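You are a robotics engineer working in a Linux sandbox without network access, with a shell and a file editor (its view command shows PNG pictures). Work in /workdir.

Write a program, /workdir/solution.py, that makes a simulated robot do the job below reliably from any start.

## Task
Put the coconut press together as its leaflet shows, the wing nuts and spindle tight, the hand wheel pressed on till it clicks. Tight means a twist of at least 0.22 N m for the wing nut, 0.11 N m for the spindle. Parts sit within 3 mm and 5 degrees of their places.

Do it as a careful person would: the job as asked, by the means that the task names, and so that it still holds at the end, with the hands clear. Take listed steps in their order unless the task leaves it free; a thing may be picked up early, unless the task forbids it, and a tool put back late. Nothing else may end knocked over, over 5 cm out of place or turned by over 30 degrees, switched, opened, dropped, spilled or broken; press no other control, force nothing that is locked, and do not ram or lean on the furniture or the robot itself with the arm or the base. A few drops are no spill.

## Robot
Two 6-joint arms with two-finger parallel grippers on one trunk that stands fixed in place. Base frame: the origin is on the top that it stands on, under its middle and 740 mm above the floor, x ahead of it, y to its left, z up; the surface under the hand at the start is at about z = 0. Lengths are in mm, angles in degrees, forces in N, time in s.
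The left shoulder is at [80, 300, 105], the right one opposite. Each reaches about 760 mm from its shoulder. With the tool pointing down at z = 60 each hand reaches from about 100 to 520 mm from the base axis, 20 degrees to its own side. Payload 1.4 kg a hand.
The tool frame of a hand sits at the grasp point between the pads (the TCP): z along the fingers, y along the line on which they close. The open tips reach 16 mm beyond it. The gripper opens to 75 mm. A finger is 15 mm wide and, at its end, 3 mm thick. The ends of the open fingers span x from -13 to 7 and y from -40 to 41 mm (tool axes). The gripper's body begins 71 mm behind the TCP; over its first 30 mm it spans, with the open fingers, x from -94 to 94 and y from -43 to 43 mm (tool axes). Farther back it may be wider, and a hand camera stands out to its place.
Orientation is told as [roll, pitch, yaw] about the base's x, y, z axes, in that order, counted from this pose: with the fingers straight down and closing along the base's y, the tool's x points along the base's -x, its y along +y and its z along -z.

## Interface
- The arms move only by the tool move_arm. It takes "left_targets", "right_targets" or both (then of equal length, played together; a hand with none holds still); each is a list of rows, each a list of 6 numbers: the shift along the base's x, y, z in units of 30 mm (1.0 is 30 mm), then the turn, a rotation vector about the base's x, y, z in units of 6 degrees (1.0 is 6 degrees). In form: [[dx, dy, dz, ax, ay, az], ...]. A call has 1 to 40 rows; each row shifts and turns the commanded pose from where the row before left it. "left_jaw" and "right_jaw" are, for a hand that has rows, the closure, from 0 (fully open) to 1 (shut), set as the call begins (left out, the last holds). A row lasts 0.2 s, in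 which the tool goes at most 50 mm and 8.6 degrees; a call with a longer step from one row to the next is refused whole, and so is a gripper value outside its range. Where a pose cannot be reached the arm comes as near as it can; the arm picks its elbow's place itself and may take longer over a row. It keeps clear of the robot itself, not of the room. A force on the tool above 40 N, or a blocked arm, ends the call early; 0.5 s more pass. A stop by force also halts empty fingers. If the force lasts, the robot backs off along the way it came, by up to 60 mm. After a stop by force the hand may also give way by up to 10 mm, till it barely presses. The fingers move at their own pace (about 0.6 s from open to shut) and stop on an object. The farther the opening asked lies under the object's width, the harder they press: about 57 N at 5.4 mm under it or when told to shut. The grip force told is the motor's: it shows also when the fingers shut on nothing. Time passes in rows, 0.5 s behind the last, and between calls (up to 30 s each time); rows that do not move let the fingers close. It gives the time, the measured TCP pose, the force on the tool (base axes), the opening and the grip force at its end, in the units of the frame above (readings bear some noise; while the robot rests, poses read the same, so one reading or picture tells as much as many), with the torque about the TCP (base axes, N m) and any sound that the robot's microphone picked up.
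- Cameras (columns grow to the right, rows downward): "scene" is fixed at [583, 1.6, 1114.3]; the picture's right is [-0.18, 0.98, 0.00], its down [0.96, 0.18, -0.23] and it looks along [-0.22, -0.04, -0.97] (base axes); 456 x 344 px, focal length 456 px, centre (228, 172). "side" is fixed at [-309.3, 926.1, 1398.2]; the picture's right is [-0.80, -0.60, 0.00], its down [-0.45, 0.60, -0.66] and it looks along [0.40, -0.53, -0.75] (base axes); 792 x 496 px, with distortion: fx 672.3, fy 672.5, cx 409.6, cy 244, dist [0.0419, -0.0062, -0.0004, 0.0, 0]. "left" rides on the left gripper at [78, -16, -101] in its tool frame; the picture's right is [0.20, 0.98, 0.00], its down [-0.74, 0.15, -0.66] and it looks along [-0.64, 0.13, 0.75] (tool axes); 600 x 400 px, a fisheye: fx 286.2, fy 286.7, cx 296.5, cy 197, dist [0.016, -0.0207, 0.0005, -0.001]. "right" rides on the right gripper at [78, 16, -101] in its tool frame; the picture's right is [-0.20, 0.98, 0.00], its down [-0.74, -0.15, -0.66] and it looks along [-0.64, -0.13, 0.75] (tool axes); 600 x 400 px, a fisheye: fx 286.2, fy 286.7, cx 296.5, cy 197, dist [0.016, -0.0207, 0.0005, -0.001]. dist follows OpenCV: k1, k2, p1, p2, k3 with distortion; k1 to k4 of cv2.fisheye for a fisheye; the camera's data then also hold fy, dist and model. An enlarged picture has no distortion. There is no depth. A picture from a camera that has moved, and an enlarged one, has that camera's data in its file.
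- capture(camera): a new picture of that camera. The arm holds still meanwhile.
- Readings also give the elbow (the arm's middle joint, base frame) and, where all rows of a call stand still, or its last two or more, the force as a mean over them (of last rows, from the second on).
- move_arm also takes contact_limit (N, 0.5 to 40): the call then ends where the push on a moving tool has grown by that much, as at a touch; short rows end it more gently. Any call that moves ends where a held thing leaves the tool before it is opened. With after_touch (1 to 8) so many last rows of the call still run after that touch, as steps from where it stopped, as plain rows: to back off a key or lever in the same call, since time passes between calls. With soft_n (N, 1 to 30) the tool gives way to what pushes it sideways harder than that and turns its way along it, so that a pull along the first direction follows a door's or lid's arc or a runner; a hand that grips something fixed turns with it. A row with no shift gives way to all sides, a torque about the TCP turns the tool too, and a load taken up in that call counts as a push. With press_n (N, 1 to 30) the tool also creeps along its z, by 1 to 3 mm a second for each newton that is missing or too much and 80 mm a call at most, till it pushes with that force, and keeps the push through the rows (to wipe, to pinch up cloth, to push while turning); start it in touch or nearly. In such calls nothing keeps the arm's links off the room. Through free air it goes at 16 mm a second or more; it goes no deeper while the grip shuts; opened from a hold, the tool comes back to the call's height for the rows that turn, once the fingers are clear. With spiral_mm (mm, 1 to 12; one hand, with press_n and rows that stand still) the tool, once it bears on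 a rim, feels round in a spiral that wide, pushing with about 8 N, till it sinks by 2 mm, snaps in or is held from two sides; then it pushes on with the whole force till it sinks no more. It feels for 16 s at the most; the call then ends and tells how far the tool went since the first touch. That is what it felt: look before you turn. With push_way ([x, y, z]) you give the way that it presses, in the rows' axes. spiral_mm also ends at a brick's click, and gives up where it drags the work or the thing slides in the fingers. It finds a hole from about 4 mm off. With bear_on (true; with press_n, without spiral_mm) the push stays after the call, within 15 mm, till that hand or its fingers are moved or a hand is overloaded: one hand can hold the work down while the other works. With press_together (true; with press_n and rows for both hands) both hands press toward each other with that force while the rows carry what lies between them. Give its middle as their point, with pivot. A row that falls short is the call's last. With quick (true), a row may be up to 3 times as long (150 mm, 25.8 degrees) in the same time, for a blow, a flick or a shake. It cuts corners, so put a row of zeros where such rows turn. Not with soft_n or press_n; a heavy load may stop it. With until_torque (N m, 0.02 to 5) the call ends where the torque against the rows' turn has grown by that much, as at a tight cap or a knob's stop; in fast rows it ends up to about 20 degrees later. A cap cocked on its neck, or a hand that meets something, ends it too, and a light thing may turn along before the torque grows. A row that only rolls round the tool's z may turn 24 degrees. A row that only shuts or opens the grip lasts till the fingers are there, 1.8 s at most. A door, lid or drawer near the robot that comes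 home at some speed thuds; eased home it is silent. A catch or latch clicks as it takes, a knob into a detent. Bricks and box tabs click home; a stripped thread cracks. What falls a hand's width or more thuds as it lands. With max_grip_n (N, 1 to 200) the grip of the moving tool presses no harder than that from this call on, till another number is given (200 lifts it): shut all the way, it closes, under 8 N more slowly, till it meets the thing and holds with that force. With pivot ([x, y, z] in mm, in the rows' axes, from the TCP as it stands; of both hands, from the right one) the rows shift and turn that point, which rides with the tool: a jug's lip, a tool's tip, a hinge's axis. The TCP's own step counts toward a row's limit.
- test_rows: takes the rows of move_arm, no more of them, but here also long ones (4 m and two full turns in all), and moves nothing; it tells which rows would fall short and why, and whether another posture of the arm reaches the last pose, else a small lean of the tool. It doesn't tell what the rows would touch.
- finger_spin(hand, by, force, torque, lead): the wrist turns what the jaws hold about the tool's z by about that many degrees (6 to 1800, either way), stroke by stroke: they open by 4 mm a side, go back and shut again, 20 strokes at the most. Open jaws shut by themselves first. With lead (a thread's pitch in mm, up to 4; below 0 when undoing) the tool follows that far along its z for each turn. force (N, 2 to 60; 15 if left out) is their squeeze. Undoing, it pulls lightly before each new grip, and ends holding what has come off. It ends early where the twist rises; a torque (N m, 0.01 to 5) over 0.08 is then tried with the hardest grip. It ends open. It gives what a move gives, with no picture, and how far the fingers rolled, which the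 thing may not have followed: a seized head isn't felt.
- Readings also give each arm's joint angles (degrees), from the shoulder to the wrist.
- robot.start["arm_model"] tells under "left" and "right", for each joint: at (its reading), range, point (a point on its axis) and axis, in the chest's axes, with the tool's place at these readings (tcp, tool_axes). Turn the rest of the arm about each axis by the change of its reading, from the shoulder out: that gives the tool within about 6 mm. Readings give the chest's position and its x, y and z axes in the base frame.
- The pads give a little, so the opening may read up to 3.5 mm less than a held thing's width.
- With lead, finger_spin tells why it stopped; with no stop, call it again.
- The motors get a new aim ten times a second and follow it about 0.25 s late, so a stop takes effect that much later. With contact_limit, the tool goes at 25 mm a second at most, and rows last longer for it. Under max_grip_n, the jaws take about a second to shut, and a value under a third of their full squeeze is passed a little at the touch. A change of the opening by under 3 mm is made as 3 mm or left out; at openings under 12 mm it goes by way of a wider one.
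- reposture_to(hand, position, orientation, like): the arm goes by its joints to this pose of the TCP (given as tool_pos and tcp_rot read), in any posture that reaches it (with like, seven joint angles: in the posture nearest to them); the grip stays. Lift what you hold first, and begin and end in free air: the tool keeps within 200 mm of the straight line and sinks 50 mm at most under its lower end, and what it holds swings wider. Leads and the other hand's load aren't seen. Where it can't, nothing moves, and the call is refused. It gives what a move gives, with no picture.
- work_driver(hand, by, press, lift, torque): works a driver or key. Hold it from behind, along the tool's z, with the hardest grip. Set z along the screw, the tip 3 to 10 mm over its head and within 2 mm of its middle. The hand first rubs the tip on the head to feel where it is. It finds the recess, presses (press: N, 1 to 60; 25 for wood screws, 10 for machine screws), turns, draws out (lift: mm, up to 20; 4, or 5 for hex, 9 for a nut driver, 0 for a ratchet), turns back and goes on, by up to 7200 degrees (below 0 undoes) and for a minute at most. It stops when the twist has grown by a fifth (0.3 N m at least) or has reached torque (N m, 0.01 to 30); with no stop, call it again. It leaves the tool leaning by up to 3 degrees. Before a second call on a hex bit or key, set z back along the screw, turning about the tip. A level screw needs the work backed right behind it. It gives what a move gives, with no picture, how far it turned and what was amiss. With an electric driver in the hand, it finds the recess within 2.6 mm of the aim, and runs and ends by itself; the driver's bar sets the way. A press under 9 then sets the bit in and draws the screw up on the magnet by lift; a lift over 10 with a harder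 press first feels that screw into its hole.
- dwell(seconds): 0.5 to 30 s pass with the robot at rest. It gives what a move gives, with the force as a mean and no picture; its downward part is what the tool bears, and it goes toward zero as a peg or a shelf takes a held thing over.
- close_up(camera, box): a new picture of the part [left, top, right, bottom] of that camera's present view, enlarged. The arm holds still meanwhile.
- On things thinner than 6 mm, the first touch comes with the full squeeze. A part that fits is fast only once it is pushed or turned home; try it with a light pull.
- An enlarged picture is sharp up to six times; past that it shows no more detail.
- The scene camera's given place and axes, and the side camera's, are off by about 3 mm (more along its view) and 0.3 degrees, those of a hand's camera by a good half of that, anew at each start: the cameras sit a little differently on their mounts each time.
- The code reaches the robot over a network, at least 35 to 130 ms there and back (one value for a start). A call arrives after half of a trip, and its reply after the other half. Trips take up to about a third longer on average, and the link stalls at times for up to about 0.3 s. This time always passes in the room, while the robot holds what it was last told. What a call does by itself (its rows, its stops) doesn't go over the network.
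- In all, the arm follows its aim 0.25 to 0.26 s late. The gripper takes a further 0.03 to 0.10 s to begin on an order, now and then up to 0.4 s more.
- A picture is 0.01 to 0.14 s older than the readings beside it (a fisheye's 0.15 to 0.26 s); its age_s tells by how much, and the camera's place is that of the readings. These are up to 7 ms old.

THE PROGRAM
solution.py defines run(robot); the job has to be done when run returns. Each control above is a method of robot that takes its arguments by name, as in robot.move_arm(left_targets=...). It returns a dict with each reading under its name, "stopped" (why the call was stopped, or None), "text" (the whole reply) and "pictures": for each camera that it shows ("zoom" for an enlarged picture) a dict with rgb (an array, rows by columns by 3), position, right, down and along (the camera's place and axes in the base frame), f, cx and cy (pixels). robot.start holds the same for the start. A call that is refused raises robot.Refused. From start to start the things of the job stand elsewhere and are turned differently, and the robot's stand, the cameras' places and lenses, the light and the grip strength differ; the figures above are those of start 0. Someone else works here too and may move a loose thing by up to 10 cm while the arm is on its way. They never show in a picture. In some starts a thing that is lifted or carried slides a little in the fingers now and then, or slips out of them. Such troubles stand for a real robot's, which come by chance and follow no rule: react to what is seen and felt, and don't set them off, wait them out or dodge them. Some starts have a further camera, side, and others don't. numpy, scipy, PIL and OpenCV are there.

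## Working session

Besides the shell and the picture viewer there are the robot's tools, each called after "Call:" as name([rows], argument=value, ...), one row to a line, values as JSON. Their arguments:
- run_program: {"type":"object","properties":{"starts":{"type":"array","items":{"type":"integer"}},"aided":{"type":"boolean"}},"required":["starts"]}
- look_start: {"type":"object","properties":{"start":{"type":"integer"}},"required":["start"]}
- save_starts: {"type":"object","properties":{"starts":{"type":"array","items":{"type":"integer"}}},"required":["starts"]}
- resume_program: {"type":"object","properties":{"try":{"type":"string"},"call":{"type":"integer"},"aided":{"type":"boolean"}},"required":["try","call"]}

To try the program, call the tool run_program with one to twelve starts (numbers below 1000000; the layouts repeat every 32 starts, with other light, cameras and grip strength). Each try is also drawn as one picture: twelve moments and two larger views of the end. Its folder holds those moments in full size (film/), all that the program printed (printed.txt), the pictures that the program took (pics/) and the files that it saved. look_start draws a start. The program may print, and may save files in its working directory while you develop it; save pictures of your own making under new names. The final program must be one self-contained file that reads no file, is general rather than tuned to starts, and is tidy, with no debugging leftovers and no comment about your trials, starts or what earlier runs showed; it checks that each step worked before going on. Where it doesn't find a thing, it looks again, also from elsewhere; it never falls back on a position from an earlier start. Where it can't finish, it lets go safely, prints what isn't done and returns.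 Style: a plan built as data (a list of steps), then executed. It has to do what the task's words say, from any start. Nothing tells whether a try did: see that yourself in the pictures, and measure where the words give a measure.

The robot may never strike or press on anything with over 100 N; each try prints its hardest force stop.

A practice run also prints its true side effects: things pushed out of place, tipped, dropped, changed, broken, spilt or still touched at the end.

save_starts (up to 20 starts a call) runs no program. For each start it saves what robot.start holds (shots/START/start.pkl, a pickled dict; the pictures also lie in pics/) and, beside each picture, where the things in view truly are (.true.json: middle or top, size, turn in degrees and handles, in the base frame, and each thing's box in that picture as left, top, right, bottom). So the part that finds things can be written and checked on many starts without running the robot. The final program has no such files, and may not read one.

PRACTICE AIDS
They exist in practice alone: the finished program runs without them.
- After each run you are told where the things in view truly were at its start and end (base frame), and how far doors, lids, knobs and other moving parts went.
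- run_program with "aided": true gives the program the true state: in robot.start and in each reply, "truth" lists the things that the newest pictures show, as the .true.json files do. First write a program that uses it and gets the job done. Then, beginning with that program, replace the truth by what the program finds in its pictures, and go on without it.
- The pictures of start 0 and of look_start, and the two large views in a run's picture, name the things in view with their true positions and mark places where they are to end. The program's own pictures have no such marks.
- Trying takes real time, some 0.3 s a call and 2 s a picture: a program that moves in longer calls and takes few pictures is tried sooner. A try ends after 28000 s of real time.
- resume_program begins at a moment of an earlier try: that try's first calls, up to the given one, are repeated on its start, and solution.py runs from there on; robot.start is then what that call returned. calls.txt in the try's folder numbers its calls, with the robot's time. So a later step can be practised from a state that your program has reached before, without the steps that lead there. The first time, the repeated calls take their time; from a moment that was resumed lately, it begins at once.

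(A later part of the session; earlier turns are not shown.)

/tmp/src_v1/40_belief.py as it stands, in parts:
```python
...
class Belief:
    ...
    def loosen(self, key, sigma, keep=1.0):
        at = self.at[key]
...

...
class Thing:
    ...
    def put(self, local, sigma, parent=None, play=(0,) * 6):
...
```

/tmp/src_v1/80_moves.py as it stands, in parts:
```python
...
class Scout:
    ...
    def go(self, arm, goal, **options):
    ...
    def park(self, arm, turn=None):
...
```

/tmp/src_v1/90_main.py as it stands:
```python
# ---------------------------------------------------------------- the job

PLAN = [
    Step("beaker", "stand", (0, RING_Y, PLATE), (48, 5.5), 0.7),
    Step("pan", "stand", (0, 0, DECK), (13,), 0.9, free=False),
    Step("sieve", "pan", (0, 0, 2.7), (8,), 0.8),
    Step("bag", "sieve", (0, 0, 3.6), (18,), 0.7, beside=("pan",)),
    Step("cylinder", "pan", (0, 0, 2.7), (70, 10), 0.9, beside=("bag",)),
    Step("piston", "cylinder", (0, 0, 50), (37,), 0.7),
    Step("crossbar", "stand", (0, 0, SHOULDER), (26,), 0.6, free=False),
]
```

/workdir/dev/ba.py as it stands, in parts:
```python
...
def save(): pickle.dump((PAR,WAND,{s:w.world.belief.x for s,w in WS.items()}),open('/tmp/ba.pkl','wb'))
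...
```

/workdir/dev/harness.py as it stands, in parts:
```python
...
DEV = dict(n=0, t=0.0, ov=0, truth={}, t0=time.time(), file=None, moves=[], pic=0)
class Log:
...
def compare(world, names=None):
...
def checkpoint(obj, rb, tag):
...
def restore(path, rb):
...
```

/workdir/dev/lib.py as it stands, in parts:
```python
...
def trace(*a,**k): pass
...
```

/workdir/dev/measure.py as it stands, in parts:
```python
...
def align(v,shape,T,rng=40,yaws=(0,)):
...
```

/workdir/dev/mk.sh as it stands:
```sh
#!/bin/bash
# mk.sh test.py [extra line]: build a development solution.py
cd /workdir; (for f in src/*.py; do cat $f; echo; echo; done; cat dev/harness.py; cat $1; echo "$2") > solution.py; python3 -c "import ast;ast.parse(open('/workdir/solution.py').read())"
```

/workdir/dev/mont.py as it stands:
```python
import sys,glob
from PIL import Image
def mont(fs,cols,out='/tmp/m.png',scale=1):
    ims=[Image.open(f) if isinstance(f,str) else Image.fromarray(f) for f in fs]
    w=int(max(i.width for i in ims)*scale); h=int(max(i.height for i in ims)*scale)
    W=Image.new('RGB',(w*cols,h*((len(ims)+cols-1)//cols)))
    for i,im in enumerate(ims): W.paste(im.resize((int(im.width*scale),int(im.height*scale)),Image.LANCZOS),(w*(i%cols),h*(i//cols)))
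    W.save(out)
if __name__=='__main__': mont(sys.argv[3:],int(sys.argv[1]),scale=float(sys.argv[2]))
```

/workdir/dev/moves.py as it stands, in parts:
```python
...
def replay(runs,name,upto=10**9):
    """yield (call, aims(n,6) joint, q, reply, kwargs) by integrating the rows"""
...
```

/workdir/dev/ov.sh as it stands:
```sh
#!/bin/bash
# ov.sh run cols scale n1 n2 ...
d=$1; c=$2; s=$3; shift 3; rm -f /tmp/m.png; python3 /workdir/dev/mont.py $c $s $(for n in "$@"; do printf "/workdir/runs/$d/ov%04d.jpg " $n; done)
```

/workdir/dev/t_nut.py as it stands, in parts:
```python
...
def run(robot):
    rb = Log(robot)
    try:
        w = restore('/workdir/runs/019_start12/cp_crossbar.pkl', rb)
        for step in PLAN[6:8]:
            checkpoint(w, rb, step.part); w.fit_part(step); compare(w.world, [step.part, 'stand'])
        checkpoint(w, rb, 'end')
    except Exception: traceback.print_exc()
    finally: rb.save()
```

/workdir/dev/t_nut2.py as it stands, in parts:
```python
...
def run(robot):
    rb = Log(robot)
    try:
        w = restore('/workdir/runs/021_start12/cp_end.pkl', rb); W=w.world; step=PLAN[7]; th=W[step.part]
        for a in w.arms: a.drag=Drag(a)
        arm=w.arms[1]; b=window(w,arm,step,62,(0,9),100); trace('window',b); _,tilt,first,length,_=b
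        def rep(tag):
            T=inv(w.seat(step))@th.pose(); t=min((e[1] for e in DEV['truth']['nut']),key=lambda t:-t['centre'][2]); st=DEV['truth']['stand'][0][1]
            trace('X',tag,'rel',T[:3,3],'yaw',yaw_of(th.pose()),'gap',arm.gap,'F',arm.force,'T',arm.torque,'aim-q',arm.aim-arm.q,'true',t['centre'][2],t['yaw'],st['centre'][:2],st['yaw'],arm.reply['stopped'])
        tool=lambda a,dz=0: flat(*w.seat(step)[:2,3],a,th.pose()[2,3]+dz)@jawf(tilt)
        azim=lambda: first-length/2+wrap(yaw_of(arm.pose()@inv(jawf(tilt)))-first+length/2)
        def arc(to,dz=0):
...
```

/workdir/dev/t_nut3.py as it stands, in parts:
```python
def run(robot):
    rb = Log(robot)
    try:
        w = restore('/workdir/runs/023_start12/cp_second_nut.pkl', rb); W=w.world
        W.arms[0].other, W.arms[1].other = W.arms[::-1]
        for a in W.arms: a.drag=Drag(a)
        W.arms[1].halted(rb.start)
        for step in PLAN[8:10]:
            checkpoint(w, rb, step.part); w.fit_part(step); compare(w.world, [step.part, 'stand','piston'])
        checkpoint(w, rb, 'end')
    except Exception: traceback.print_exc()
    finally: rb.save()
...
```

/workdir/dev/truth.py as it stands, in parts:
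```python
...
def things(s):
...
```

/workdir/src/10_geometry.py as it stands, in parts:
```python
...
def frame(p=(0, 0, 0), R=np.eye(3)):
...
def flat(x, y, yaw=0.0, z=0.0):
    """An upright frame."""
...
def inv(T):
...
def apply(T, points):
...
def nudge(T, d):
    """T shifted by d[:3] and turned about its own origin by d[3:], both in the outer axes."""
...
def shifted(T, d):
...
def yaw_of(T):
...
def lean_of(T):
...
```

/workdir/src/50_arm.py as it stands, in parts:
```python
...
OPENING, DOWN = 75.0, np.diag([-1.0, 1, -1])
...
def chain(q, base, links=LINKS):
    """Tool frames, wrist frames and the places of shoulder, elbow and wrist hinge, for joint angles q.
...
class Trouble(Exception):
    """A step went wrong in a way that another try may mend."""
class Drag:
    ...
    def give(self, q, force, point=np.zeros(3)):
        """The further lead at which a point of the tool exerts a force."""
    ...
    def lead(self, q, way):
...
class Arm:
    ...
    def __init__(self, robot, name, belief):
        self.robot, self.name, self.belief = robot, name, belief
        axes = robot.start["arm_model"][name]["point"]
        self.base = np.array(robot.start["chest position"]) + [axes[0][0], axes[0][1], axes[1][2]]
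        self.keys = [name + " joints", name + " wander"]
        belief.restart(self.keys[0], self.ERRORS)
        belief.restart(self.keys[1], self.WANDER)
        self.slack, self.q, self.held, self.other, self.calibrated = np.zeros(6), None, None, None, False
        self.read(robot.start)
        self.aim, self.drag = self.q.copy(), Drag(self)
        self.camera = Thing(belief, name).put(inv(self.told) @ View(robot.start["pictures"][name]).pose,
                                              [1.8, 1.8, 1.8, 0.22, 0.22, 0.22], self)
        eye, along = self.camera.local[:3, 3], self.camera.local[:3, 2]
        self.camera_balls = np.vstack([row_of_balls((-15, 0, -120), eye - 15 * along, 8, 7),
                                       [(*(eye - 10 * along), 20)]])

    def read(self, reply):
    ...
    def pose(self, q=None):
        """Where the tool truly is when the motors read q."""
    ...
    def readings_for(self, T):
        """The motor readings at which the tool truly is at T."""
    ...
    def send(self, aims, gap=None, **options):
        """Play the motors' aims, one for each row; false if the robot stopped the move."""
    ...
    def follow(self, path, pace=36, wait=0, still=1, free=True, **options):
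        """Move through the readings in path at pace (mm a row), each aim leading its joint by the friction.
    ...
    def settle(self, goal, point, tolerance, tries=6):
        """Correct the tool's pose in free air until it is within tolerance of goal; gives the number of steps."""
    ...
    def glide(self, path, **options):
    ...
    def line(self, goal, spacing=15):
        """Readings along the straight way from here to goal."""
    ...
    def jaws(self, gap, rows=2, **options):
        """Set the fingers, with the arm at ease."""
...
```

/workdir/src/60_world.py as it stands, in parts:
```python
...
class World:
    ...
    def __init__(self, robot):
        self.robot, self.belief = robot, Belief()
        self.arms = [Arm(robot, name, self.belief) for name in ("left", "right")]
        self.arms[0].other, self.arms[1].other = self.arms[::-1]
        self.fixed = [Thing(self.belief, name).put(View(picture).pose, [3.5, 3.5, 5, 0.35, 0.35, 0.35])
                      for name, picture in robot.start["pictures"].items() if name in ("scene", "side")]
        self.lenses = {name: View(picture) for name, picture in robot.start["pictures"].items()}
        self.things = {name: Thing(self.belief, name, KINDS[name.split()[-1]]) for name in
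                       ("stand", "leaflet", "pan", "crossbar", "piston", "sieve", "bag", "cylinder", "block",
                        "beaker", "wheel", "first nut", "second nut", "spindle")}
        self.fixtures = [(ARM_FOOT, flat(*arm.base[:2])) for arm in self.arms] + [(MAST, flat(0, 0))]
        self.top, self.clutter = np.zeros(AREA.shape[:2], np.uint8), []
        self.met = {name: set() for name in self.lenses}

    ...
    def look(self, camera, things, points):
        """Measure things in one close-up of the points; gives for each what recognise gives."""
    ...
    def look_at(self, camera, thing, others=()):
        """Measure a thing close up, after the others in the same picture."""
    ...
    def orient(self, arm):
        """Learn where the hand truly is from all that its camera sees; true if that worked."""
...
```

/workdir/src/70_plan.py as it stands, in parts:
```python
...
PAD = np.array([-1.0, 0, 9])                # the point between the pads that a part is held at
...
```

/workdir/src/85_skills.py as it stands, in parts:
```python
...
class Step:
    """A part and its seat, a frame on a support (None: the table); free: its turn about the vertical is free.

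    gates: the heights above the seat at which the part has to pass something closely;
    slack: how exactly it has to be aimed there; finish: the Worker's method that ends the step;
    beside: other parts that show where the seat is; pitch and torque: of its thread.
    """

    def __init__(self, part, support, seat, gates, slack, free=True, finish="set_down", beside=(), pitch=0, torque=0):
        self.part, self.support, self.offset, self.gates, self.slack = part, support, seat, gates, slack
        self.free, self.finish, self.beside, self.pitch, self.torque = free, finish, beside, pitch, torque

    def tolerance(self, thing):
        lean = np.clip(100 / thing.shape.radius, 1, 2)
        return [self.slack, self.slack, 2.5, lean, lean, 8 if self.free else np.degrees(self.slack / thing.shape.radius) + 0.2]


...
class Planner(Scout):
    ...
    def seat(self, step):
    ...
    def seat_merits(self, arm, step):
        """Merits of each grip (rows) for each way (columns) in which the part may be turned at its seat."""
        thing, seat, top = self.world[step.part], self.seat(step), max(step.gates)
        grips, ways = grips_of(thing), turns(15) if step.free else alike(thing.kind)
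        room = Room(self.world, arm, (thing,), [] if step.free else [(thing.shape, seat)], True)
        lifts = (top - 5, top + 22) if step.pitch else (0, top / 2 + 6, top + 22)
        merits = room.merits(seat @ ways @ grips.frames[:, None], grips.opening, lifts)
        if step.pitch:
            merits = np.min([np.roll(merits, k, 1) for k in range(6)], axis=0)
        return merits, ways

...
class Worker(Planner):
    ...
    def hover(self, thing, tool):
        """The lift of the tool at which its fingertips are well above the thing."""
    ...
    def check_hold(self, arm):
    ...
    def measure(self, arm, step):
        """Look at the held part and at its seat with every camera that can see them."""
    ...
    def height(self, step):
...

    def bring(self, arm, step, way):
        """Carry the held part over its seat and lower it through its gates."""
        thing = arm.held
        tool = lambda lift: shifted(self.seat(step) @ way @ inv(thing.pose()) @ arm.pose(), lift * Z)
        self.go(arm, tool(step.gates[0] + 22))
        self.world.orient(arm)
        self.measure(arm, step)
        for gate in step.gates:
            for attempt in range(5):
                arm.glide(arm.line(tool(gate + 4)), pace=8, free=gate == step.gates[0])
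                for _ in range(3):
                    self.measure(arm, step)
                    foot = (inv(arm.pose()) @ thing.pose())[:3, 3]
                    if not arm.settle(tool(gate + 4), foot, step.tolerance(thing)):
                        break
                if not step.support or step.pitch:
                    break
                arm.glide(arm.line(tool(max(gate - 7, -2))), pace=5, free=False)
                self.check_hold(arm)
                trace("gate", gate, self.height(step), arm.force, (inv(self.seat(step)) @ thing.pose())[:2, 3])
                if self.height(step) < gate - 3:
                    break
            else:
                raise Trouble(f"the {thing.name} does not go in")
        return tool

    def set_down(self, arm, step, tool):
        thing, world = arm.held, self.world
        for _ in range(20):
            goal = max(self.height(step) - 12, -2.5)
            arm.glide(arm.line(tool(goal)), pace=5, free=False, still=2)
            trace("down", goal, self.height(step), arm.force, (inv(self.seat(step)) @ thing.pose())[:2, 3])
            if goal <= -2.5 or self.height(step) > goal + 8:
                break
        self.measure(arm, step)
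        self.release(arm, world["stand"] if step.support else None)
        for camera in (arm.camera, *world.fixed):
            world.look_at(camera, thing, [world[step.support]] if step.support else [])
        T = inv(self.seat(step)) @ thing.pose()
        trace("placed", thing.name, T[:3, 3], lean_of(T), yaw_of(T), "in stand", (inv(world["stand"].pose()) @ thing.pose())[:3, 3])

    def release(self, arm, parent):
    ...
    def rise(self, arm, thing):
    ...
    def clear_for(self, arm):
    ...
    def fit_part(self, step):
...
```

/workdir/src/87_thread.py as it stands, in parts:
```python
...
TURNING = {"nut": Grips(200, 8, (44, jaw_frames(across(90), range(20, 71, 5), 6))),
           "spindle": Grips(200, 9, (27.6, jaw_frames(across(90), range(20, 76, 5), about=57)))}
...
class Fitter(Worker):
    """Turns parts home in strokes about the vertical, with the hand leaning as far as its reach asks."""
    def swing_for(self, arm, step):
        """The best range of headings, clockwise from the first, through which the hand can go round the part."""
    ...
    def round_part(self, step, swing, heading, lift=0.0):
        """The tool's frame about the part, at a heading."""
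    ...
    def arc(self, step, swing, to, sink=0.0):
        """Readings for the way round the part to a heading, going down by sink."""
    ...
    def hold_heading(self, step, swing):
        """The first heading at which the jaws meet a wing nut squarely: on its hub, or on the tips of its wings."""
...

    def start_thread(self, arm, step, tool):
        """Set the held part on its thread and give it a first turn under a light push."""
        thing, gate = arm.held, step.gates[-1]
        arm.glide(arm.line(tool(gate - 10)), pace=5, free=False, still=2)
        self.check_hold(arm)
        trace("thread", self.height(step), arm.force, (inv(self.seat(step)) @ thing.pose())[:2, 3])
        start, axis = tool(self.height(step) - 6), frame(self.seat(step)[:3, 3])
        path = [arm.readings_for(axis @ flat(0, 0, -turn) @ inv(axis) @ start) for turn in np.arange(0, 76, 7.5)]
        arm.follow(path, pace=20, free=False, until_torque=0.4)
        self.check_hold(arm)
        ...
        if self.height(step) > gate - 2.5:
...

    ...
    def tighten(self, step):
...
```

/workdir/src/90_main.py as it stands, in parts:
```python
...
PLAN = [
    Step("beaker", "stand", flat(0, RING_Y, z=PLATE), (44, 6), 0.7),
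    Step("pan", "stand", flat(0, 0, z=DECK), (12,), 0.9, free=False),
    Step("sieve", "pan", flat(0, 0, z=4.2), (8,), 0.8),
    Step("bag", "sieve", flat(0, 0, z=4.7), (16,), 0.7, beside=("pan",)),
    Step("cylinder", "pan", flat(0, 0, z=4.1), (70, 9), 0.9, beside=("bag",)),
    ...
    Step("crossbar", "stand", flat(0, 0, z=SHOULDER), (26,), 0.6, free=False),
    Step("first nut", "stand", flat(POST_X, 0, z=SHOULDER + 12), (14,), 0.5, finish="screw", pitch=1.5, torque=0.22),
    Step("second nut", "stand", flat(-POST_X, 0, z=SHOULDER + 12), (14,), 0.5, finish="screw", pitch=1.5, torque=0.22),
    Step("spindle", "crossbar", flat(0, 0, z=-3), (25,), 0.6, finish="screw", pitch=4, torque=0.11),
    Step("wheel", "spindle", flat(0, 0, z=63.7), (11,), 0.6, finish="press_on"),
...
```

View /tmp/m.png

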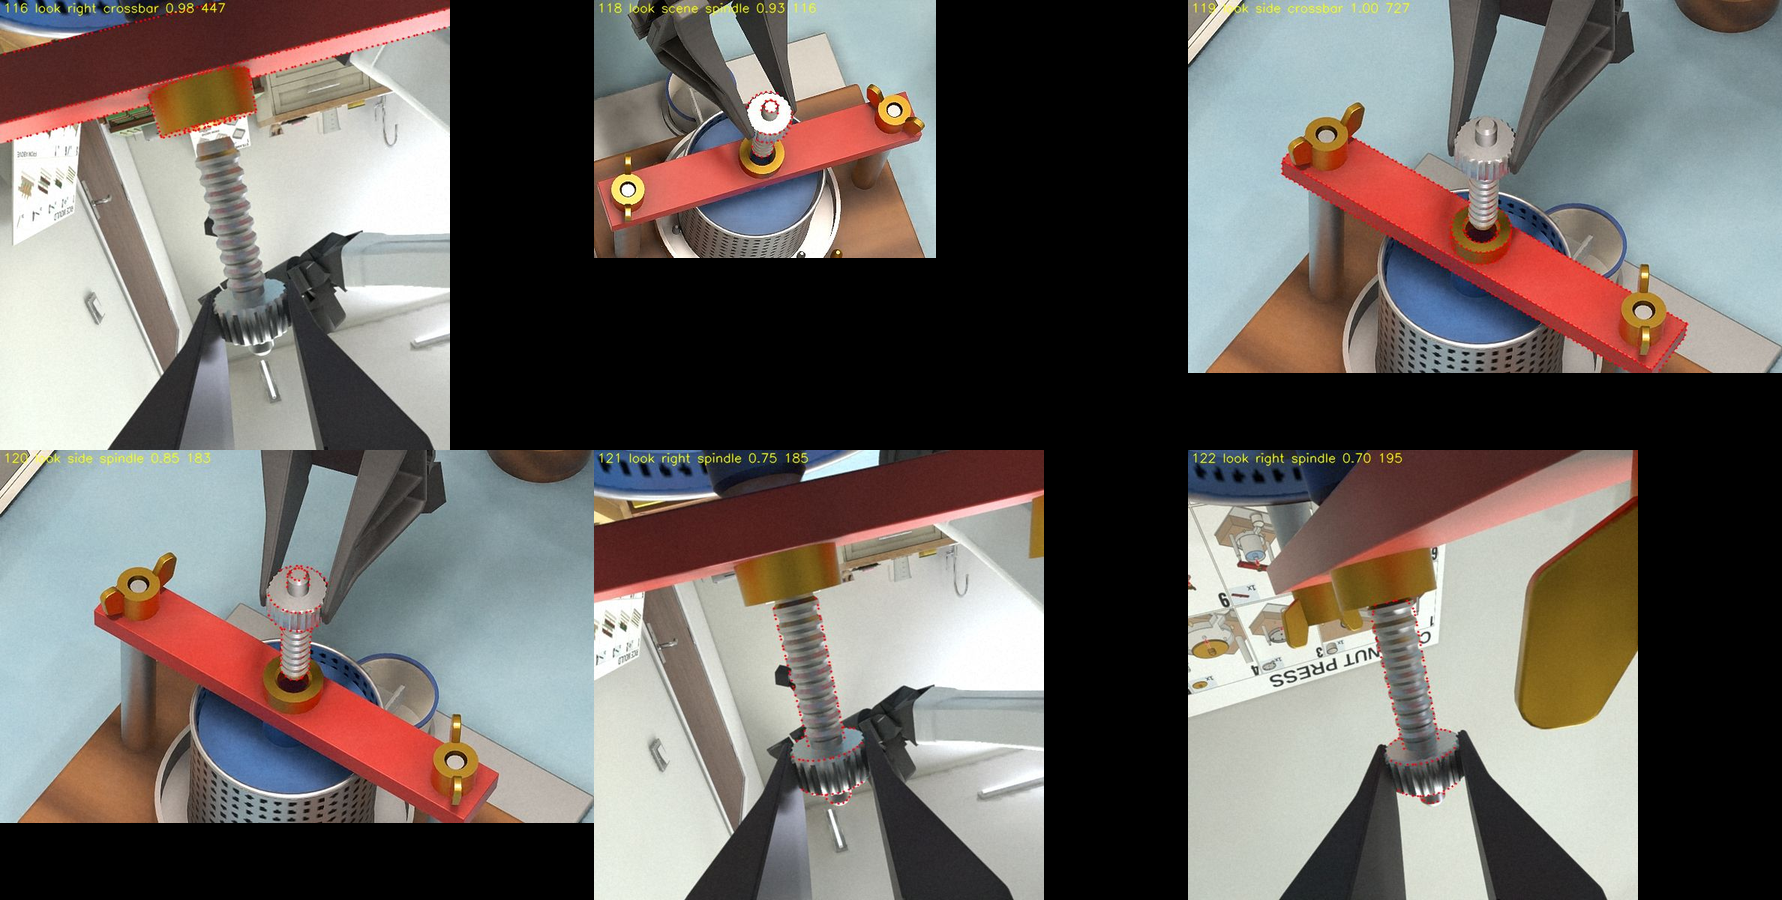

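```bash
cd /workdir; cat > dev/t_sp.py <<'E'
def run(robot):
    rb = Log(robot)
    try:
        w = restore('/workdir/runs/024_start12/cp_thread_spindle.pkl', rb); W=w.world; step=PLAN[9]; th=W['spindle']; arm=th.parent
        def rep(tag):
            W.look(arm.camera,[th,W['crossbar'],th],apply(th.pose(),th.shape.corners*[2,2,1]))
            T=inv(w.seat(step))@th.pose(); t=DEV['truth']['spindle'][0][1]
            trace('X',tag,'rel',T[:3,3],'lean',lean_of(T),'F',arm.force,'T',arm.torque,'true',t['centre'],t['yaw'],t['tilt'],arm.reply['stopped']); return T[2,3]
        def about(T,ang,dz):
            c=frame(w.seat(step)[:3,3]); return shifted(c@flat(0,0,ang)@inv(c)@T,dz*Z)
        T0=shifted(arm.pose(),-w.height(step)*Z)
        for turn in (0,20,45,70):
            arm.glide(arm.line(about(T0,-max(turn-25,0),14)),pace=5,free=False,still=2); rep('push')
            if turn: arm.follow([arm.readings_for(about(T0,-a,14)) for a in np.linspace(max(turn-25,0),turn,4)],pace=15,free=False,still=2); rep('turn %d'%turn)
            arm.follow([arm.readings_for(about(T0,-turn,29))],pace=5,free=False,still=2); h=rep('pull')
            if h<23.5: break
        arm.follow([arm.readings_for(about(T0,-turn,h-2))],pace=5,free=False,still=2); rep('ease')
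        w.release(arm,W['crossbar']); rep('released')
        checkpoint(w,rb,'tighten spindle'); w.tighten(step); compare(W,['spindle','piston','crossbar'])
        checkpoint(w, rb, 'wheel')
    except Exception: traceback.print_exc()
    finally: rb.save()
E
dev/mk.sh dev/t_sp.py
```

```text
(no output)
```

Call:
resume_program(try="024_start12", call=796, aided=true)

```text
start 12: the program ran to its end; ended at 1503 s after 84 calls; force stops 0; side effects: none; picture: runs/025_start12/film.png
truly, at the start (base frame, mm): press stand middle [238.0, 5.0, 91.0], turned -3.0 degrees; drip pan middle [269.0, 226.0, 10.0], turned -102.0 degrees; sieve disc middle [230.0, 384.0, 11.0], turned -109.0 degrees; pulp bag middle [505.0, 365.0, 33.0], turned -60.0 degrees; press cylinder middle [437.0, 177.0, 44.0], turned -81.0 degrees; piston middle [169.0, -189.0, 23.0], turned -147.0 degrees; crossbar middle [545.0, -327.0, 11.0], turned 44.0 degrees; enamel beaker middle [376.0, -223.0, 19.0], turned 37.0 degrees; wing nut middle [375.0, -309.0, 12.0], turned 103.0 degrees; wing nut middle [284.0, -222.0, 12.0], turned -120.0 degrees; spindle middle [394.0, -411.0, 12.0], turned 131.0 degrees; hand wheel middle [185.0, -314.0, 13.0], turned 179.0 degrees; spindle block middle [260.0, -310.0, 14.0], turned 90.0 degrees; locking peg middle [460.0, 525.0, 46.0], turned 90.0 degrees; cross divider middle [290.0, 516.0, 35.0], turned 0.0 degrees; locking peg middle [460.0, 575.0, 46.0], turned 90.0 degrees
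truly, at the end (base frame, mm): press stand middle [238.0, 5.0, 91.0], turned -3.0 degrees; drip pan middle [239.0, 14.0, 62.0], turned -3.0 degrees; press cylinder middle [241.0, 31.0, 100.0], turned -173.0 degrees; piston middle [241.0, 31.0, 130.0], turned -134.0 degrees; crossbar middle [239.0, 32.0, 167.0], turned -3.0 degrees; enamel beaker middle [233.0, -72.0, 27.0], turned 94.0 degrees; wing nut middle [149.0, 37.0, 180.0], turned -61.0 degrees; wing nut middle [329.0, 27.0, 180.0], turned -110.0 degrees; spindle middle [239.0, 32.0, 194.0], turned -92.0 degrees; hand wheel middle [185.0, -314.0, 13.0], turned 179.0 degrees; cross divider middle [290.0, 516.0, 35.0], turned 0.0 degrees; end wall middle [290.0, 558.0, 35.0], turned 0.0 degrees; cross divider middle [290.0, 600.0, 35.0], turned 0.0 degrees; press leaflet middle [594.0, 25.0, 133.0], turned -90.0 degrees; cross divider middle [290.0, 642.0, 35.0], turned 0.0 degrees; locking peg middle [460.0, 525.0, 46.0], turned 90.0 degrees
truly, parts that move: floor fan vanes turns from 0 (shut) to 180 (open) degrees: 0 at the start, 0 to 0 on the way, 0 at the end
cp tighten spindle 811; cp wheel 880; {'move_arm': (60, 448), 'close_up': (23, 20), 'capture': (1, 1)} real 1085 cpu 8 sim 1503.0
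```

```bash
cd /workdir; grep -v -e ' look ' -e ' around ' -e examine -e ' settle [01]' runs/025_start12/trace.txt | cut -c1-200; grep ' look right spindle' runs/025_start12/trace.txt | tail -3
```

```text
798 1258 X push rel [0.21 1.39 22.97] lean 1.33 F [1.18 -0.58 5.66] T [-0.24 0.37 -0.11] true [239.00 32.00 214.00] -79.00 0 None
800 1260 X pull rel [1.59 1.27 28.03] lean 0.81 F [-0.71 0.20 -6.43] T [0.06 -0.10 0.04] true [240.00 33.00 218.00] -80.00 0 None
802 1263 X push rel [0.08 -0.62 24.24] lean 3.85 F [0.45 -0.88 4.48] T [-0.20 0.10 -0.09] true [239.00 33.00 214.00] -82.00 1 None
804 1267 X turn 20 rel [-0.15 -1.48 24.11] lean 3.23 F [4.10 -0.86 3.86] T [-0.21 0.00 0.13] true [239.00 32.00 213.00] -101.00 0 None
806 1269 X pull rel [-1.33 0.06 22.79] lean 1.17 F [-2.06 -4.02 -7.30] T [0.18 -0.35 0.13] true [239.00 32.00 213.00] -102.00 0 None
808 1271 X ease rel [-1.41 0.75 24.56] lean 2.91 F [-1.78 -2.78 4.36] T [-0.22 -0.05 -0.16] true [239.00 32.00 213.00] -102.00 0 None
811 1275 X released rel [-1.05 -1.59 23.19] lean 0.49 F [-2.90 -3.10 -4.60] T [0.06 -0.18 -0.09] true [239.00 32.00 213.00] -102.00 0 None
811 1275 CHECKPOINT tighten spindle 811
811 1275 swing right 2.03 60.00 120.00 110.00
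818 1293 stroke spindle 23.32 79.77 119.96 -109.45 26.40 [1.70 -6.30 0.40] [-0.28 0.12 0.13] True
822 1308 stroke spindle 21.34 -21.57 119.98 -109.31 26.80 [2.80 -6.00 -0.10] [-0.27 0.13 0.17] True
826 1324 stroke spindle 19.33 -130.30 120.15 -110.03 26.60 [2.70 -5.60 -0.60] [-0.17 0.08 0.12] True
830 1339 stroke spindle 17.99 123.51 119.96 -109.34 26.40 [3.10 -6.90 0.20] [-0.08 0.10 0.12] True
834 1355 stroke spindle 16.25 13.08 119.97 -109.58 26.80 [3.20 -8.20 0.50] [-0.09 0.12 0.13] True
838 1370 stroke spindle 14.82 -96.60 120.17 -110.19 26.60 [2.20 -6.50 -0.30] [-0.04 0.09 0.12] True
842 1386 stroke spindle 13.34 157.68 120.20 -109.76 26.40 [3.10 -6.60 0.90] [-0.15 0.13 0.18] True
847 1402 stroke spindle 12.14 47.60 119.96 -109.48 27.00 [2.40 -7.30 0.40] [-0.07 0.16 0.10] True
851 1418 stroke spindle 10.64 -60.54 120.09 -110.20 26.60 [3.20 -8.90 0.80] [0.09 0.04 0.14] True
855 1434 stroke spindle 9.06 -173.83 120.30 -109.66 26.40 [2.50 -6.60 -0.10] [-0.15 0.17 0.13] True
859 1451 stroke spindle 7.02 73.76 120.27 -109.94 26.80 [2.80 -7.00 -0.90] [0.03 0.01 0.18] True
863 1467 stroke spindle 5.34 -34.28 119.96 -109.80 26.60 [2.80 -6.90 0.00] [0.06 0.00 0.13] True
867 1482 stroke spindle 4.39 -147.35 120.33 -109.58 26.40 [2.10 -7.30 -0.30] [0.08 0.10 0.30] True
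871 1490 stopped stopped in row 6 (right hand): the torque grew by the amount asked; the commanded pose is now the measured one
871 1490 stroke spindle 2.76 102.66 120.38 -5.55 26.80 [-6.60 -0.60 0.30] [0.07 0.05 -0.30] False
877 1498 settle 3 [1.94 1.53 -1.02 -0.29 -0.14 -2.85]
878 1500 stopped stopped in row 6 (right hand): the torque grew by the amount asked; the commanded pose is now the measured one
878 1500 stroke spindle 2.76 91.13 122.85 -3.65 27.20 [-6.80 0.30 -4.30] [0.08 0.05 -0.32] False
880 1503 cmp crossbar [236.31 30.45 166.85] err [-2.69 -1.55 -0.15] yaw -3.41 -3.00 lean 0.24 0 at 880
880 1503 cmp piston [238.33 29.08 130.13] err [-2.67 -1.92 0.13] yaw 12.49 -134.00 lean 0.09 0 at 880
880 1503 cmp spindle [237.51 28.69 192.92] err [-1.49 -3.31 -1.08] yaw 87.49 -92.00 lean 0.77 0 at 880
880 1503 CHECKPOINT wheel 880
866 1473 look right spindle 0.80 198 [0.14 0.16 0.85 -3.18 -3.85 3.38] 121.87 ov0050
870 1488 look right spindle 0.73 195 [0.03 -0.13 -1.92 -1.26 -2.77 -4.44] 138.75 ov0052
874 1494 look right spindle 0.83 193 [0.30 0.03 0.02 -1.98 -10.60 -2.06] 2.02 ov0054
```

```bash
cd /workdir; cat > /tmp/f.py <<'E'
exec(open('/workdir/dev/moves.py').read())
for n,A,q,arm,k in replay(['019_start12','021_start12','022_start12','023_start12','024_start12','025_start12'],'right'):
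    if n>862:
        tr=arm.reply.get('truth'); tr=tr.get('things',tr) if isinstance(tr,dict) else tr
        t=[t for t in (tr or []) if t['name']=='spindle']
        print(n,len(A),'head %.1f'%yaw_of(arm.told@inv(TURNING['spindle'].frames[8])),'aimhead %.1f'%yaw_of(chain(A[-1],arm.base)[0]@inv(TURNING['spindle'].frames[8])),arm.gap,arm.force,arm.torque,[(x['centre'],x['yaw'],x['size']) for x in t], (arm.reply['stopped'] or '')[:18])
        if arm.reply['stopped']: print('   ',[round(yaw_of(chain(a,arm.base)[0]@inv(TURNING['spindle'].frames[8])),1) for a in A[:9]])
print([t for t in truth.things(12) if t['name'] in('spindle','hand wheel')])
E
python3 /tmp/f.py; dev/ov.sh 025_start12 3 0.9 52 54 53
```

```text
863 25 head 9.8 aimhead 9.0 26.6 [ 2.8 -6.9  0. ] [0.06 0.   0.13] [([239.0, 32.0, 195.0], 19.0, [28.0, 28.0, 75.0])] 
864 1 head 9.7 aimhead 9.5 45.6 [ 1.4 -6.1 -3.8] [-0.02  0.07  0.05] [([239.0, 32.0, 195.0], 19.0, [28.0, 28.0, 75.0])] 
865 22 head 119.6 aimhead 119.9 45.6 [-8.5 -1.7 -4.3] [-0.06 -0.1  -0.07] [([239.0, 32.0, 195.0], 19.0, [28.0, 28.0, 75.0])] 
867 25 head 10.4 aimhead 9.0 26.4 [ 2.1 -7.3 -0.3] [0.08 0.1  0.3 ] [([239.0, 32.0, 194.0], -91.0, [28.0, 28.0, 75.0])] 
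868 1 head 10.0 aimhead 10.1 45.6 [ 1.2 -4.9 -3.8] [0.04 0.04 0.  ] [([239.0, 32.0, 194.0], -91.0, [28.0, 28.0, 75.0])] 
869 22 head 119.6 aimhead 119.9 45.6 [-8.9 -1.6 -5. ] [-0.08 -0.06 -0.07] [([239.0, 32.0, 194.0], -91.0, [28.0, 28.0, 75.0])] 
871 25 head 114.6 aimhead 8.9 26.8 [-6.6 -0.6  0.3] [ 0.07  0.05 -0.3 ] [([239.0, 32.0, 194.0], -92.0, [28.0, 28.0, 75.0])] stopped in row 6 (
    [np.float64(119.9), np.float64(119.9), np.float64(117.1), np.float64(112.7), np.float64(107.8), np.float64(102.5), np.float64(96.3), np.float64(89.4), np.float64(82.3)]
872 1 head 115.8 aimhead 114.6 45.8 [-7.71 -1.39 -4.7 ] [-0.04 -0.08 -0.11] [([239.0, 32.0, 194.0], -92.0, [28.0, 28.0, 75.0])] 
873 6 head 121.5 aimhead 119.7 45.8 [-8.1 -1.9 -4.6] [-0.05 -0.07 -0.09] [([239.0, 32.0, 194.0], -92.0, [28.0, 28.0, 75.0])] 
875 3 head 122.0 aimhead 119.7 45.8 [-5.8 -0.4 -3.4] [ 0.01  0.1  -0.02] [([239.0, 32.0, 194.0], -92.0, [28.0, 28.0, 75.0])] 
876 3 head 121.9 aimhead 119.5 45.8 [-6.6 -2.1 -2.4] [0.01 0.09 0.  ] [([239.0, 32.0, 194.0], -92.0, [28.0, 28.0, 75.0])] 
877 3 head 122.2 aimhead 120.2 45.8 [-7.5 -4.  -5.5] [ 0.06  0.08 -0.04] [([239.0, 32.0, 194.0], -92.0, [28.0, 28.0, 75.0])] 
878 26 head 118.7 aimhead 7.9 27.2 [-6.8  0.3 -4.3] [ 0.08  0.05 -0.32] [([239.0, 32.0, 194.0], -93.0, [28.0, 28.0, 75.0])] stopped in row 6 (
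    [np.float64(120.2), np.float64(120.2), np.float64(120.0), np.float64(115.9), np.float64(111.6), np.float64(106.7), np.float64(101.4), np.float64(95.1), np.float64(88.1)]
879 1 head 119.9 aimhead 118.7 46.0 [-7.11 -1.2  -4.68] [-0.02 -0.05 -0.07] [([239.0, 32.0, 194.0], -92.0, [28.0, 28.0, 75.0])] 
880 9 head 121.1 aimhead 119.6 46.0 [-8.8 -0.4 -6.9] [-0.05 -0.04 -0.07] [([239.0, 32.0, 194.0], -92.0, [28.0, 28.0, 75.0])] 
[{'name': 'spindle', 'centre': [394.0, -411.0, 12.0], 'size': [28.0, 28.0, 75.0], 'yaw': 131.0, 'tilt': 81, 'foot_top_z': [-8.0, 32.0], 'box': [467, 130, 480, 153]}, {'name': 'hand wheel', 'centre': [185.0, -314.0, 13.0], 'size': [53.0, 53.0, 26.0], 'yaw': 179.0, 'tilt': 0, 'foot_top_z': [0.0, 26.0], 'box': [516, 183, 538, 201]}]
```

View /workdir/runs/025_start12/film.png

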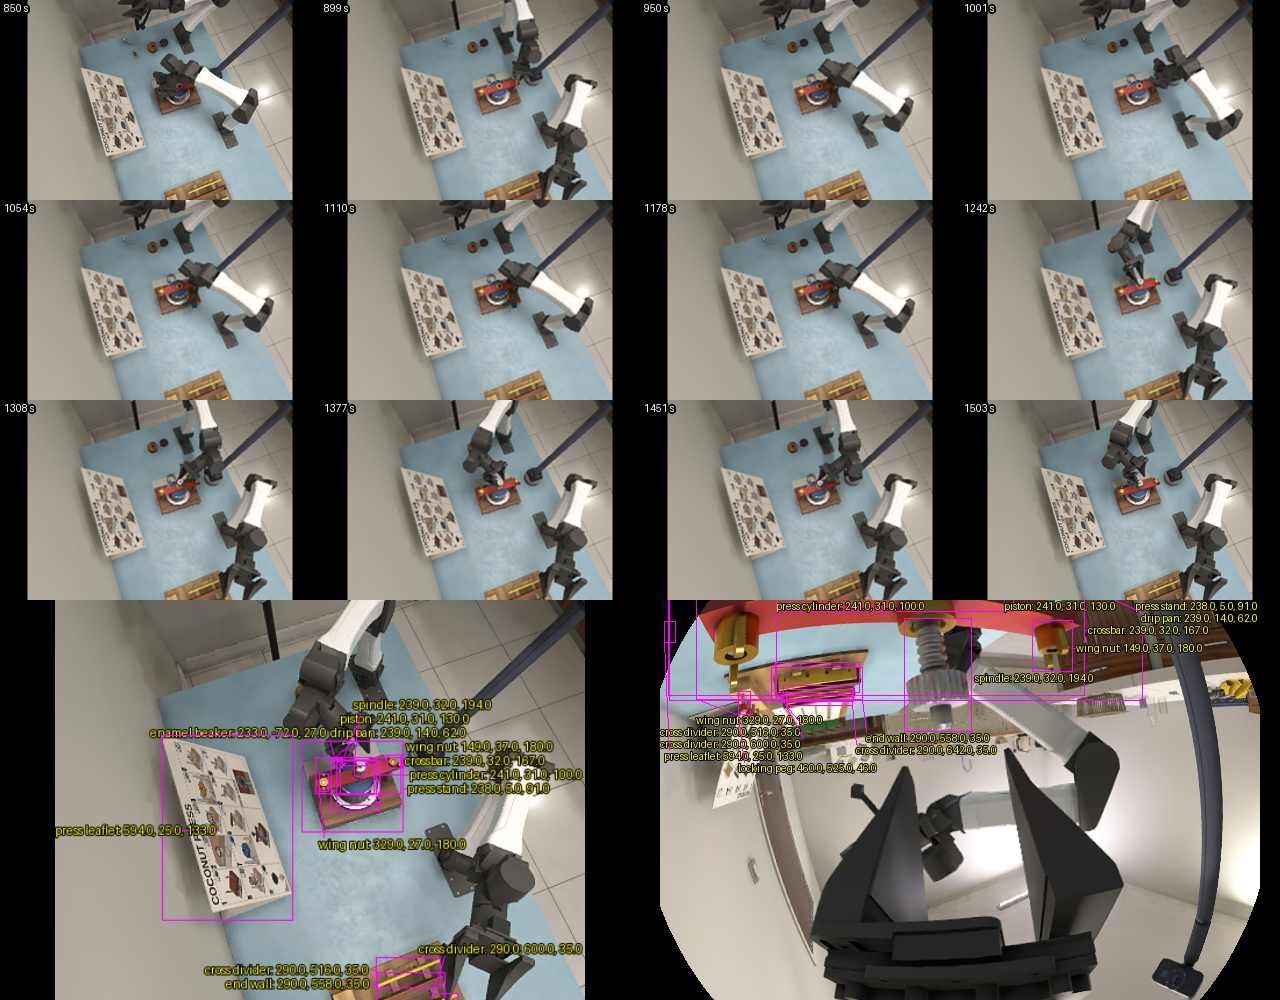

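```bash
cd /workdir
python3 - <<'E'
p='src/87_thread.py'; s=open(p).read()
a=s.index('    def start_thread(')
s=s[:a]+'''    def take_thread(self, arm, step, tool):
        """Set the held part on its thread, turn it under a light push, and pull; true if it stays."""
        axis, rest = frame(self.seat(step)[:3, 3]), step.turns * step.pitch
        turned_by = lambda turn, height: arm.readings_for(axis @ flat(0, 0, -turn) @ inv(axis) @ tool_at(height))
        level = tool(0)
        tool_at = lambda height: shifted(level, height * Z)
        arm.glide(arm.line(tool(rest - 7)), pace=5, free=False)
        arm.follow([turned_by(turn, rest - 7) for turn in range(0, 46, 5)], pace=15, free=False, until_torque=0.5)
        self.measure(arm, step)
        low = self.height(step)
        arm.follow([turned_by(45, height) for height in (rest, rest + 9)], pace=5, free=False, still=2)
        self.measure(arm, step)
        trace("thread", low, self.height(step), arm.force, (inv(self.seat(step)) @ arm.held.pose())[:2, 3])
        if self.height(step) > min(low + 4, rest + 4.5):
            return False
        arm.follow([turned_by(45, rest - 1)], pace=5, free=False)
        return True

    def screw(self, arm, step, tool):
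        thing = arm.held
        for attempt in range(4):
            if self.take_thread(arm, step, tool):
                break
            self.align(arm, step, tool, step.gates[-1])
        else:
            raise Trouble(f"the {thing.name} does not take its thread")
        self.release(arm, self.world[step.support])
        yaw = yaw_of(inv(self.seat(step)) @ thing.pose())
        thing.put(step.offset @ flat(0, 0, yaw, (step.turns - 0.1) * step.pitch), [0.2, 0.2, 0.5, 0.2, 0.2, 5],
                  self.world[step.support], [0, 0, 2, 0, 0, 20])
        self.tighten(step)

    def encircle(self, step, swing):
        """Bring the open jaws round the part to where a stroke begins."""
        arm, thing = swing.arm, self.world[step.part]
        arm.glide(self.arc(step, swing, self.hold_heading(step, swing)), pace=46, still=0)
        if not self.world.look_at(arm.camera, thing, [self.world[step.support]]):
            raise Trouble(f"the {thing.name} is not on its thread")
        arm.settle(self.round_part(step, swing, self.hold_heading(step, swing)), PAD, [2.5, 2.5, 3, 4, 4, 8], 3)

    def twist(self, arm, step):
        """The torque about the part's axis against a clockwise turn, with the joints' friction in it."""
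        return arm.torque[2] + np.cross(arm.pose()[:3, 3] - self.seat(step)[:3, 3], arm.force)[2] / 1000

    def stroke(self, step, swing, gently):
        """Take the part, turn it clockwise and let go; true if the twist rose. Gently: step by step, until tight."""
        arm, thing, enough = swing.arm, self.world[step.part], 0.2 + 1.8 * step.torque
        self.encircle(step, swing)
        start, end = self.heading(swing), swing.first - swing.length
        if gently:
            arm.jaws(0, rows=1, max_grip_n=200)
            for heading in np.arange(start - 3, max(end, start - 60), -3):
                arm.follow([arm.readings_for(self.round_part(step, swing, heading))], pace=15, free=False, still=2)
                trace("twist", heading, self.heading(swing), self.twist(arm, step), arm.gap, arm.force, arm.torque)
                if self.twist(arm, step) > enough:
                    break
            risen = self.twist(arm, step) > enough
        else:
            path = self.arc(step, swing, end, (start - end) / 360 * step.pitch)
            risen = not arm.follow(path, pace=40, wait=2, still=0, free=False, gap=0, max_grip_n=200,
                                   until_torque=step.torque + 0.2) or self.twist(arm, step) > enough - 0.1
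        turn = self.heading(swing) - start
        trace("stroke", thing.name, self.height(step), yaw_of(thing.pose()), start, turn, arm.gap, arm.force, self.twist(arm, step), risen)
        thing.local = nudge(thing.local, np.r_[0, 0, turn / 360 * step.pitch, 0, 0, turn])
        self.world.belief.loosen(thing.name, [0.02, 0.02, 0.08 * step.pitch, 0.02, 0.02, 15 if risen else 5])
        arm.jaws(TURNING[step.part.split()[-1]].opening, rows=1)
        return risen

    def tighten(self, step):
        thing = self.world[step.part]
        swing = max((self.swing_for(arm, step) for arm in self.arms), key=lambda swing: swing.merit)
        arm, opening = swing.arm, TURNING[step.part.split()[-1]].opening
        trace("swing", arm.name, swing.merit, lean_of(DOWN @ swing.grip[:3, :3]), swing.first, swing.length)
        if swing.merit <= 0:
            raise Trouble(f"no hand can turn the {thing.name}")
        self.clear_for(arm)
        tool = self.round_part(step, swing, self.hold_heading(step, swing))
        self.go(arm, shifted(tool, (self.hover(thing, tool) - 15) * Z), gap=opening)
        self.world.orient(arm)
        self.world.look_at(arm.camera, thing, [self.world[step.support]])
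        arm.glide(arm.line(self.round_part(step, swing, self.hold_heading(step, swing))), pace=10)
        risen = tight = False
        for _ in range(int((self.height(step) / step.pitch + 1.5) * 8)):
            gently, risen = risen, self.stroke(step, swing, risen)
            tight = gently and risen
            if tight:
                break
        self.world.look_at(arm.camera, thing, [self.world[step.support]])
        self.rise(arm, thing)
        if not tight or self.height(step) > 2.5:
            raise Trouble(f"the {thing.name} does not get tight")
'''
s=s.replace("""        turned_by = lambda turn, height: arm.readings_for(axis @ flat(0, 0, -turn) @ inv(axis) @ tool_at(height))
        level = tool(0)
        tool_at = lambda height: shifted(level, height * Z)
""","""        hold = inv(axis) @ tool(0)
        turned_by = lambda turn, height: arm.readings_for(axis @ flat(0, 0, -turn, height) @ hold)
""")
open(p,'w').write(s)
p='src/85_skills.py'; s=open(p).read()
a=s.index('    def bring('); b=s.index('    def set_down(')
s=s[:a]+'''    def align(self, arm, step, tool, gate):
        """Hold the part just over a gate, exactly in line with its seat."""
        thing = arm.held
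        arm.glide(arm.line(tool(gate + 4)), pace=8, free=gate == step.gates[0])
        for _ in range(3):
            self.measure(arm, step)
            foot = (inv(arm.pose()) @ thing.pose())[:3, 3]
            if not arm.settle(tool(gate + 4), foot, step.tolerance(thing)):
                break

    def bring(self, arm, step, way):
        """Carry the held part over its seat; gives the tool's frame for each height of the part above it."""
        thing = arm.held
        tool = lambda lift: shifted(self.seat(step) @ way @ inv(thing.pose()) @ arm.pose(), lift * Z)
        self.go(arm, tool(step.gates[0] + 22))
        self.world.orient(arm)
        self.measure(arm, step)
        self.align(arm, step, tool, step.gates[0])
        return tool

    def lower(self, arm, step, tool):
        """Lower the held part through its gates."""
        thing = arm.held
        for gate in step.gates:
            for attempt in range(5):
                if attempt or gate != step.gates[0]:
                    self.align(arm, step, tool, gate)
                arm.glide(arm.line(tool(max(gate - 7, -2))), pace=5, free=False)
                self.check_hold(arm)
                trace("gate", gate, self.height(step), arm.force, (inv(self.seat(step)) @ thing.pose())[:2, 3])
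                if self.height(step) < gate - 3:
                    break
            else:
                raise Trouble(f"the {thing.name} does not go in")

'''+s[b:]
s=s.replace("""        thing, world = arm.held, self.world
        for _ in range(20):""","""        thing, world = arm.held, self.world
        if step.support:
            self.lower(arm, step, tool)
        for _ in range(20):""")
s=s.replace("beside=(), pitch=0, torque=0):","beside=(), thread=(0, 0, 0)):").replace("self.free, self.finish, self.beside, self.pitch, self.torque = free, finish, beside, pitch, torque","self.free, self.finish, self.beside, (self.pitch, self.turns, self.torque) = free, finish, beside, thread")
s=s.replace("pitch and torque: of its thread.","thread: its pitch, its turns and the twist that is tight.")
s=s.replace("for k in range(6)], axis=0)","for k in range(4)], axis=0)")
open(p,'w').write(s)
p='src/90_main.py'; s=open(p).read()
s=s.replace("pitch=1.5, torque=0.22","thread=(1.5, 6, 0.22)").replace('flat(0, 0, z=-3), (25,), 0.6, finish="screw", pitch=4, torque=0.11','flat(0, 0, z=0.6), (21.5,), 0.6, finish="screw", thread=(5, 4, 0.11)')
open(p,'w').write(s)
E
cat > dev/t_wh.py <<'E'
def press_on(self, arm, step, tool):
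    W=self.world; th=arm.held; rb=arm.robot
    checkpoint(self, rb, 'over wheel')
    def rep(tag):
        W.belief.loosen(th.name,[.3,.3,.3,.5,.5,.5]); W.look(arm.camera,[th,W['crossbar'],W['spindle']],apply(th.pose(),th.shape.corners*[1.5,1.5,2]))
        T=inv(self.seat(step))@th.pose(); t=DEV['truth']['wheel'][0][1]
        trace('X',tag,'rel',T[:3,3],'lean',lean_of(T),'F',arm.force,'T',arm.torque,'aim-q',arm.aim-arm.q,'true',t['centre'],t['yaw'],t['tilt'],arm.reply['stopped'],'|',[l for l in arm.reply['text'].split('\n') if not l.startswith(('left','right','chest','time'))])
    for h in (8,3):
        arm.glide(arm.line(tool(h)),pace=4,free=False,still=2); rep('down %d'%h)
    for f in range(5,46,5):
        q=arm.readings_for(tool(self.height(step)-1)); foot=(inv(arm.pose())@th.pose())[:3,3]
        aim=q+arm.drag.lead(q,0)+arm.drag.give(q,-f*Z,foot)
        ok=arm.send(list(np.linspace(arm.aim,aim,4)[1:])+[aim]*3); rep('push %d'%f)
        if not ok or any('click' in str(v) for k,v in arm.reply.items() if k not in('truth','pictures')): print({k:v for k,v in arm.reply.items() if k not in('truth','pictures') and not k.startswith(('left','right'))}); break
    q=arm.readings_for(tool(self.height(step))); arm.send(list(np.linspace(arm.aim,q+arm.drag.lead(q,0),5)[1:])); rep('ease')
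    arm.follow(arm.line(tool(self.height(step)+8)),pace=4,free=False,still=2); rep('pull')
    arm.follow(arm.line(tool(self.height(step)-1)),pace=4,free=False,still=2)
    self.release(arm,W['spindle']); rep('released')
Fitter.press_on=press_on
def run(robot):
    rb = Log(robot)
    try:
        w = restore('/workdir/runs/025_start12/cp_wheel.pkl', rb); W=w.world; step=PLAN[9]; th=W['spindle']
        th.put(step.offset, [0.2, 0.2, 0.5, 0.2, 0.2, 5], W['crossbar'], [0, 0, 2, 0, 0, 20])
        w.tighten(step); compare(W,['spindle'])
        checkpoint(w, rb, 'wheel'); w.fit_part(PLAN[10]); compare(W,['spindle','wheel'])
        for a in w.arms: w.park(a)
    except Exception: traceback.print_exc()
    finally: rb.save()
E
dev/mk.sh dev/t_wh.py
```

```text
(no output)
```

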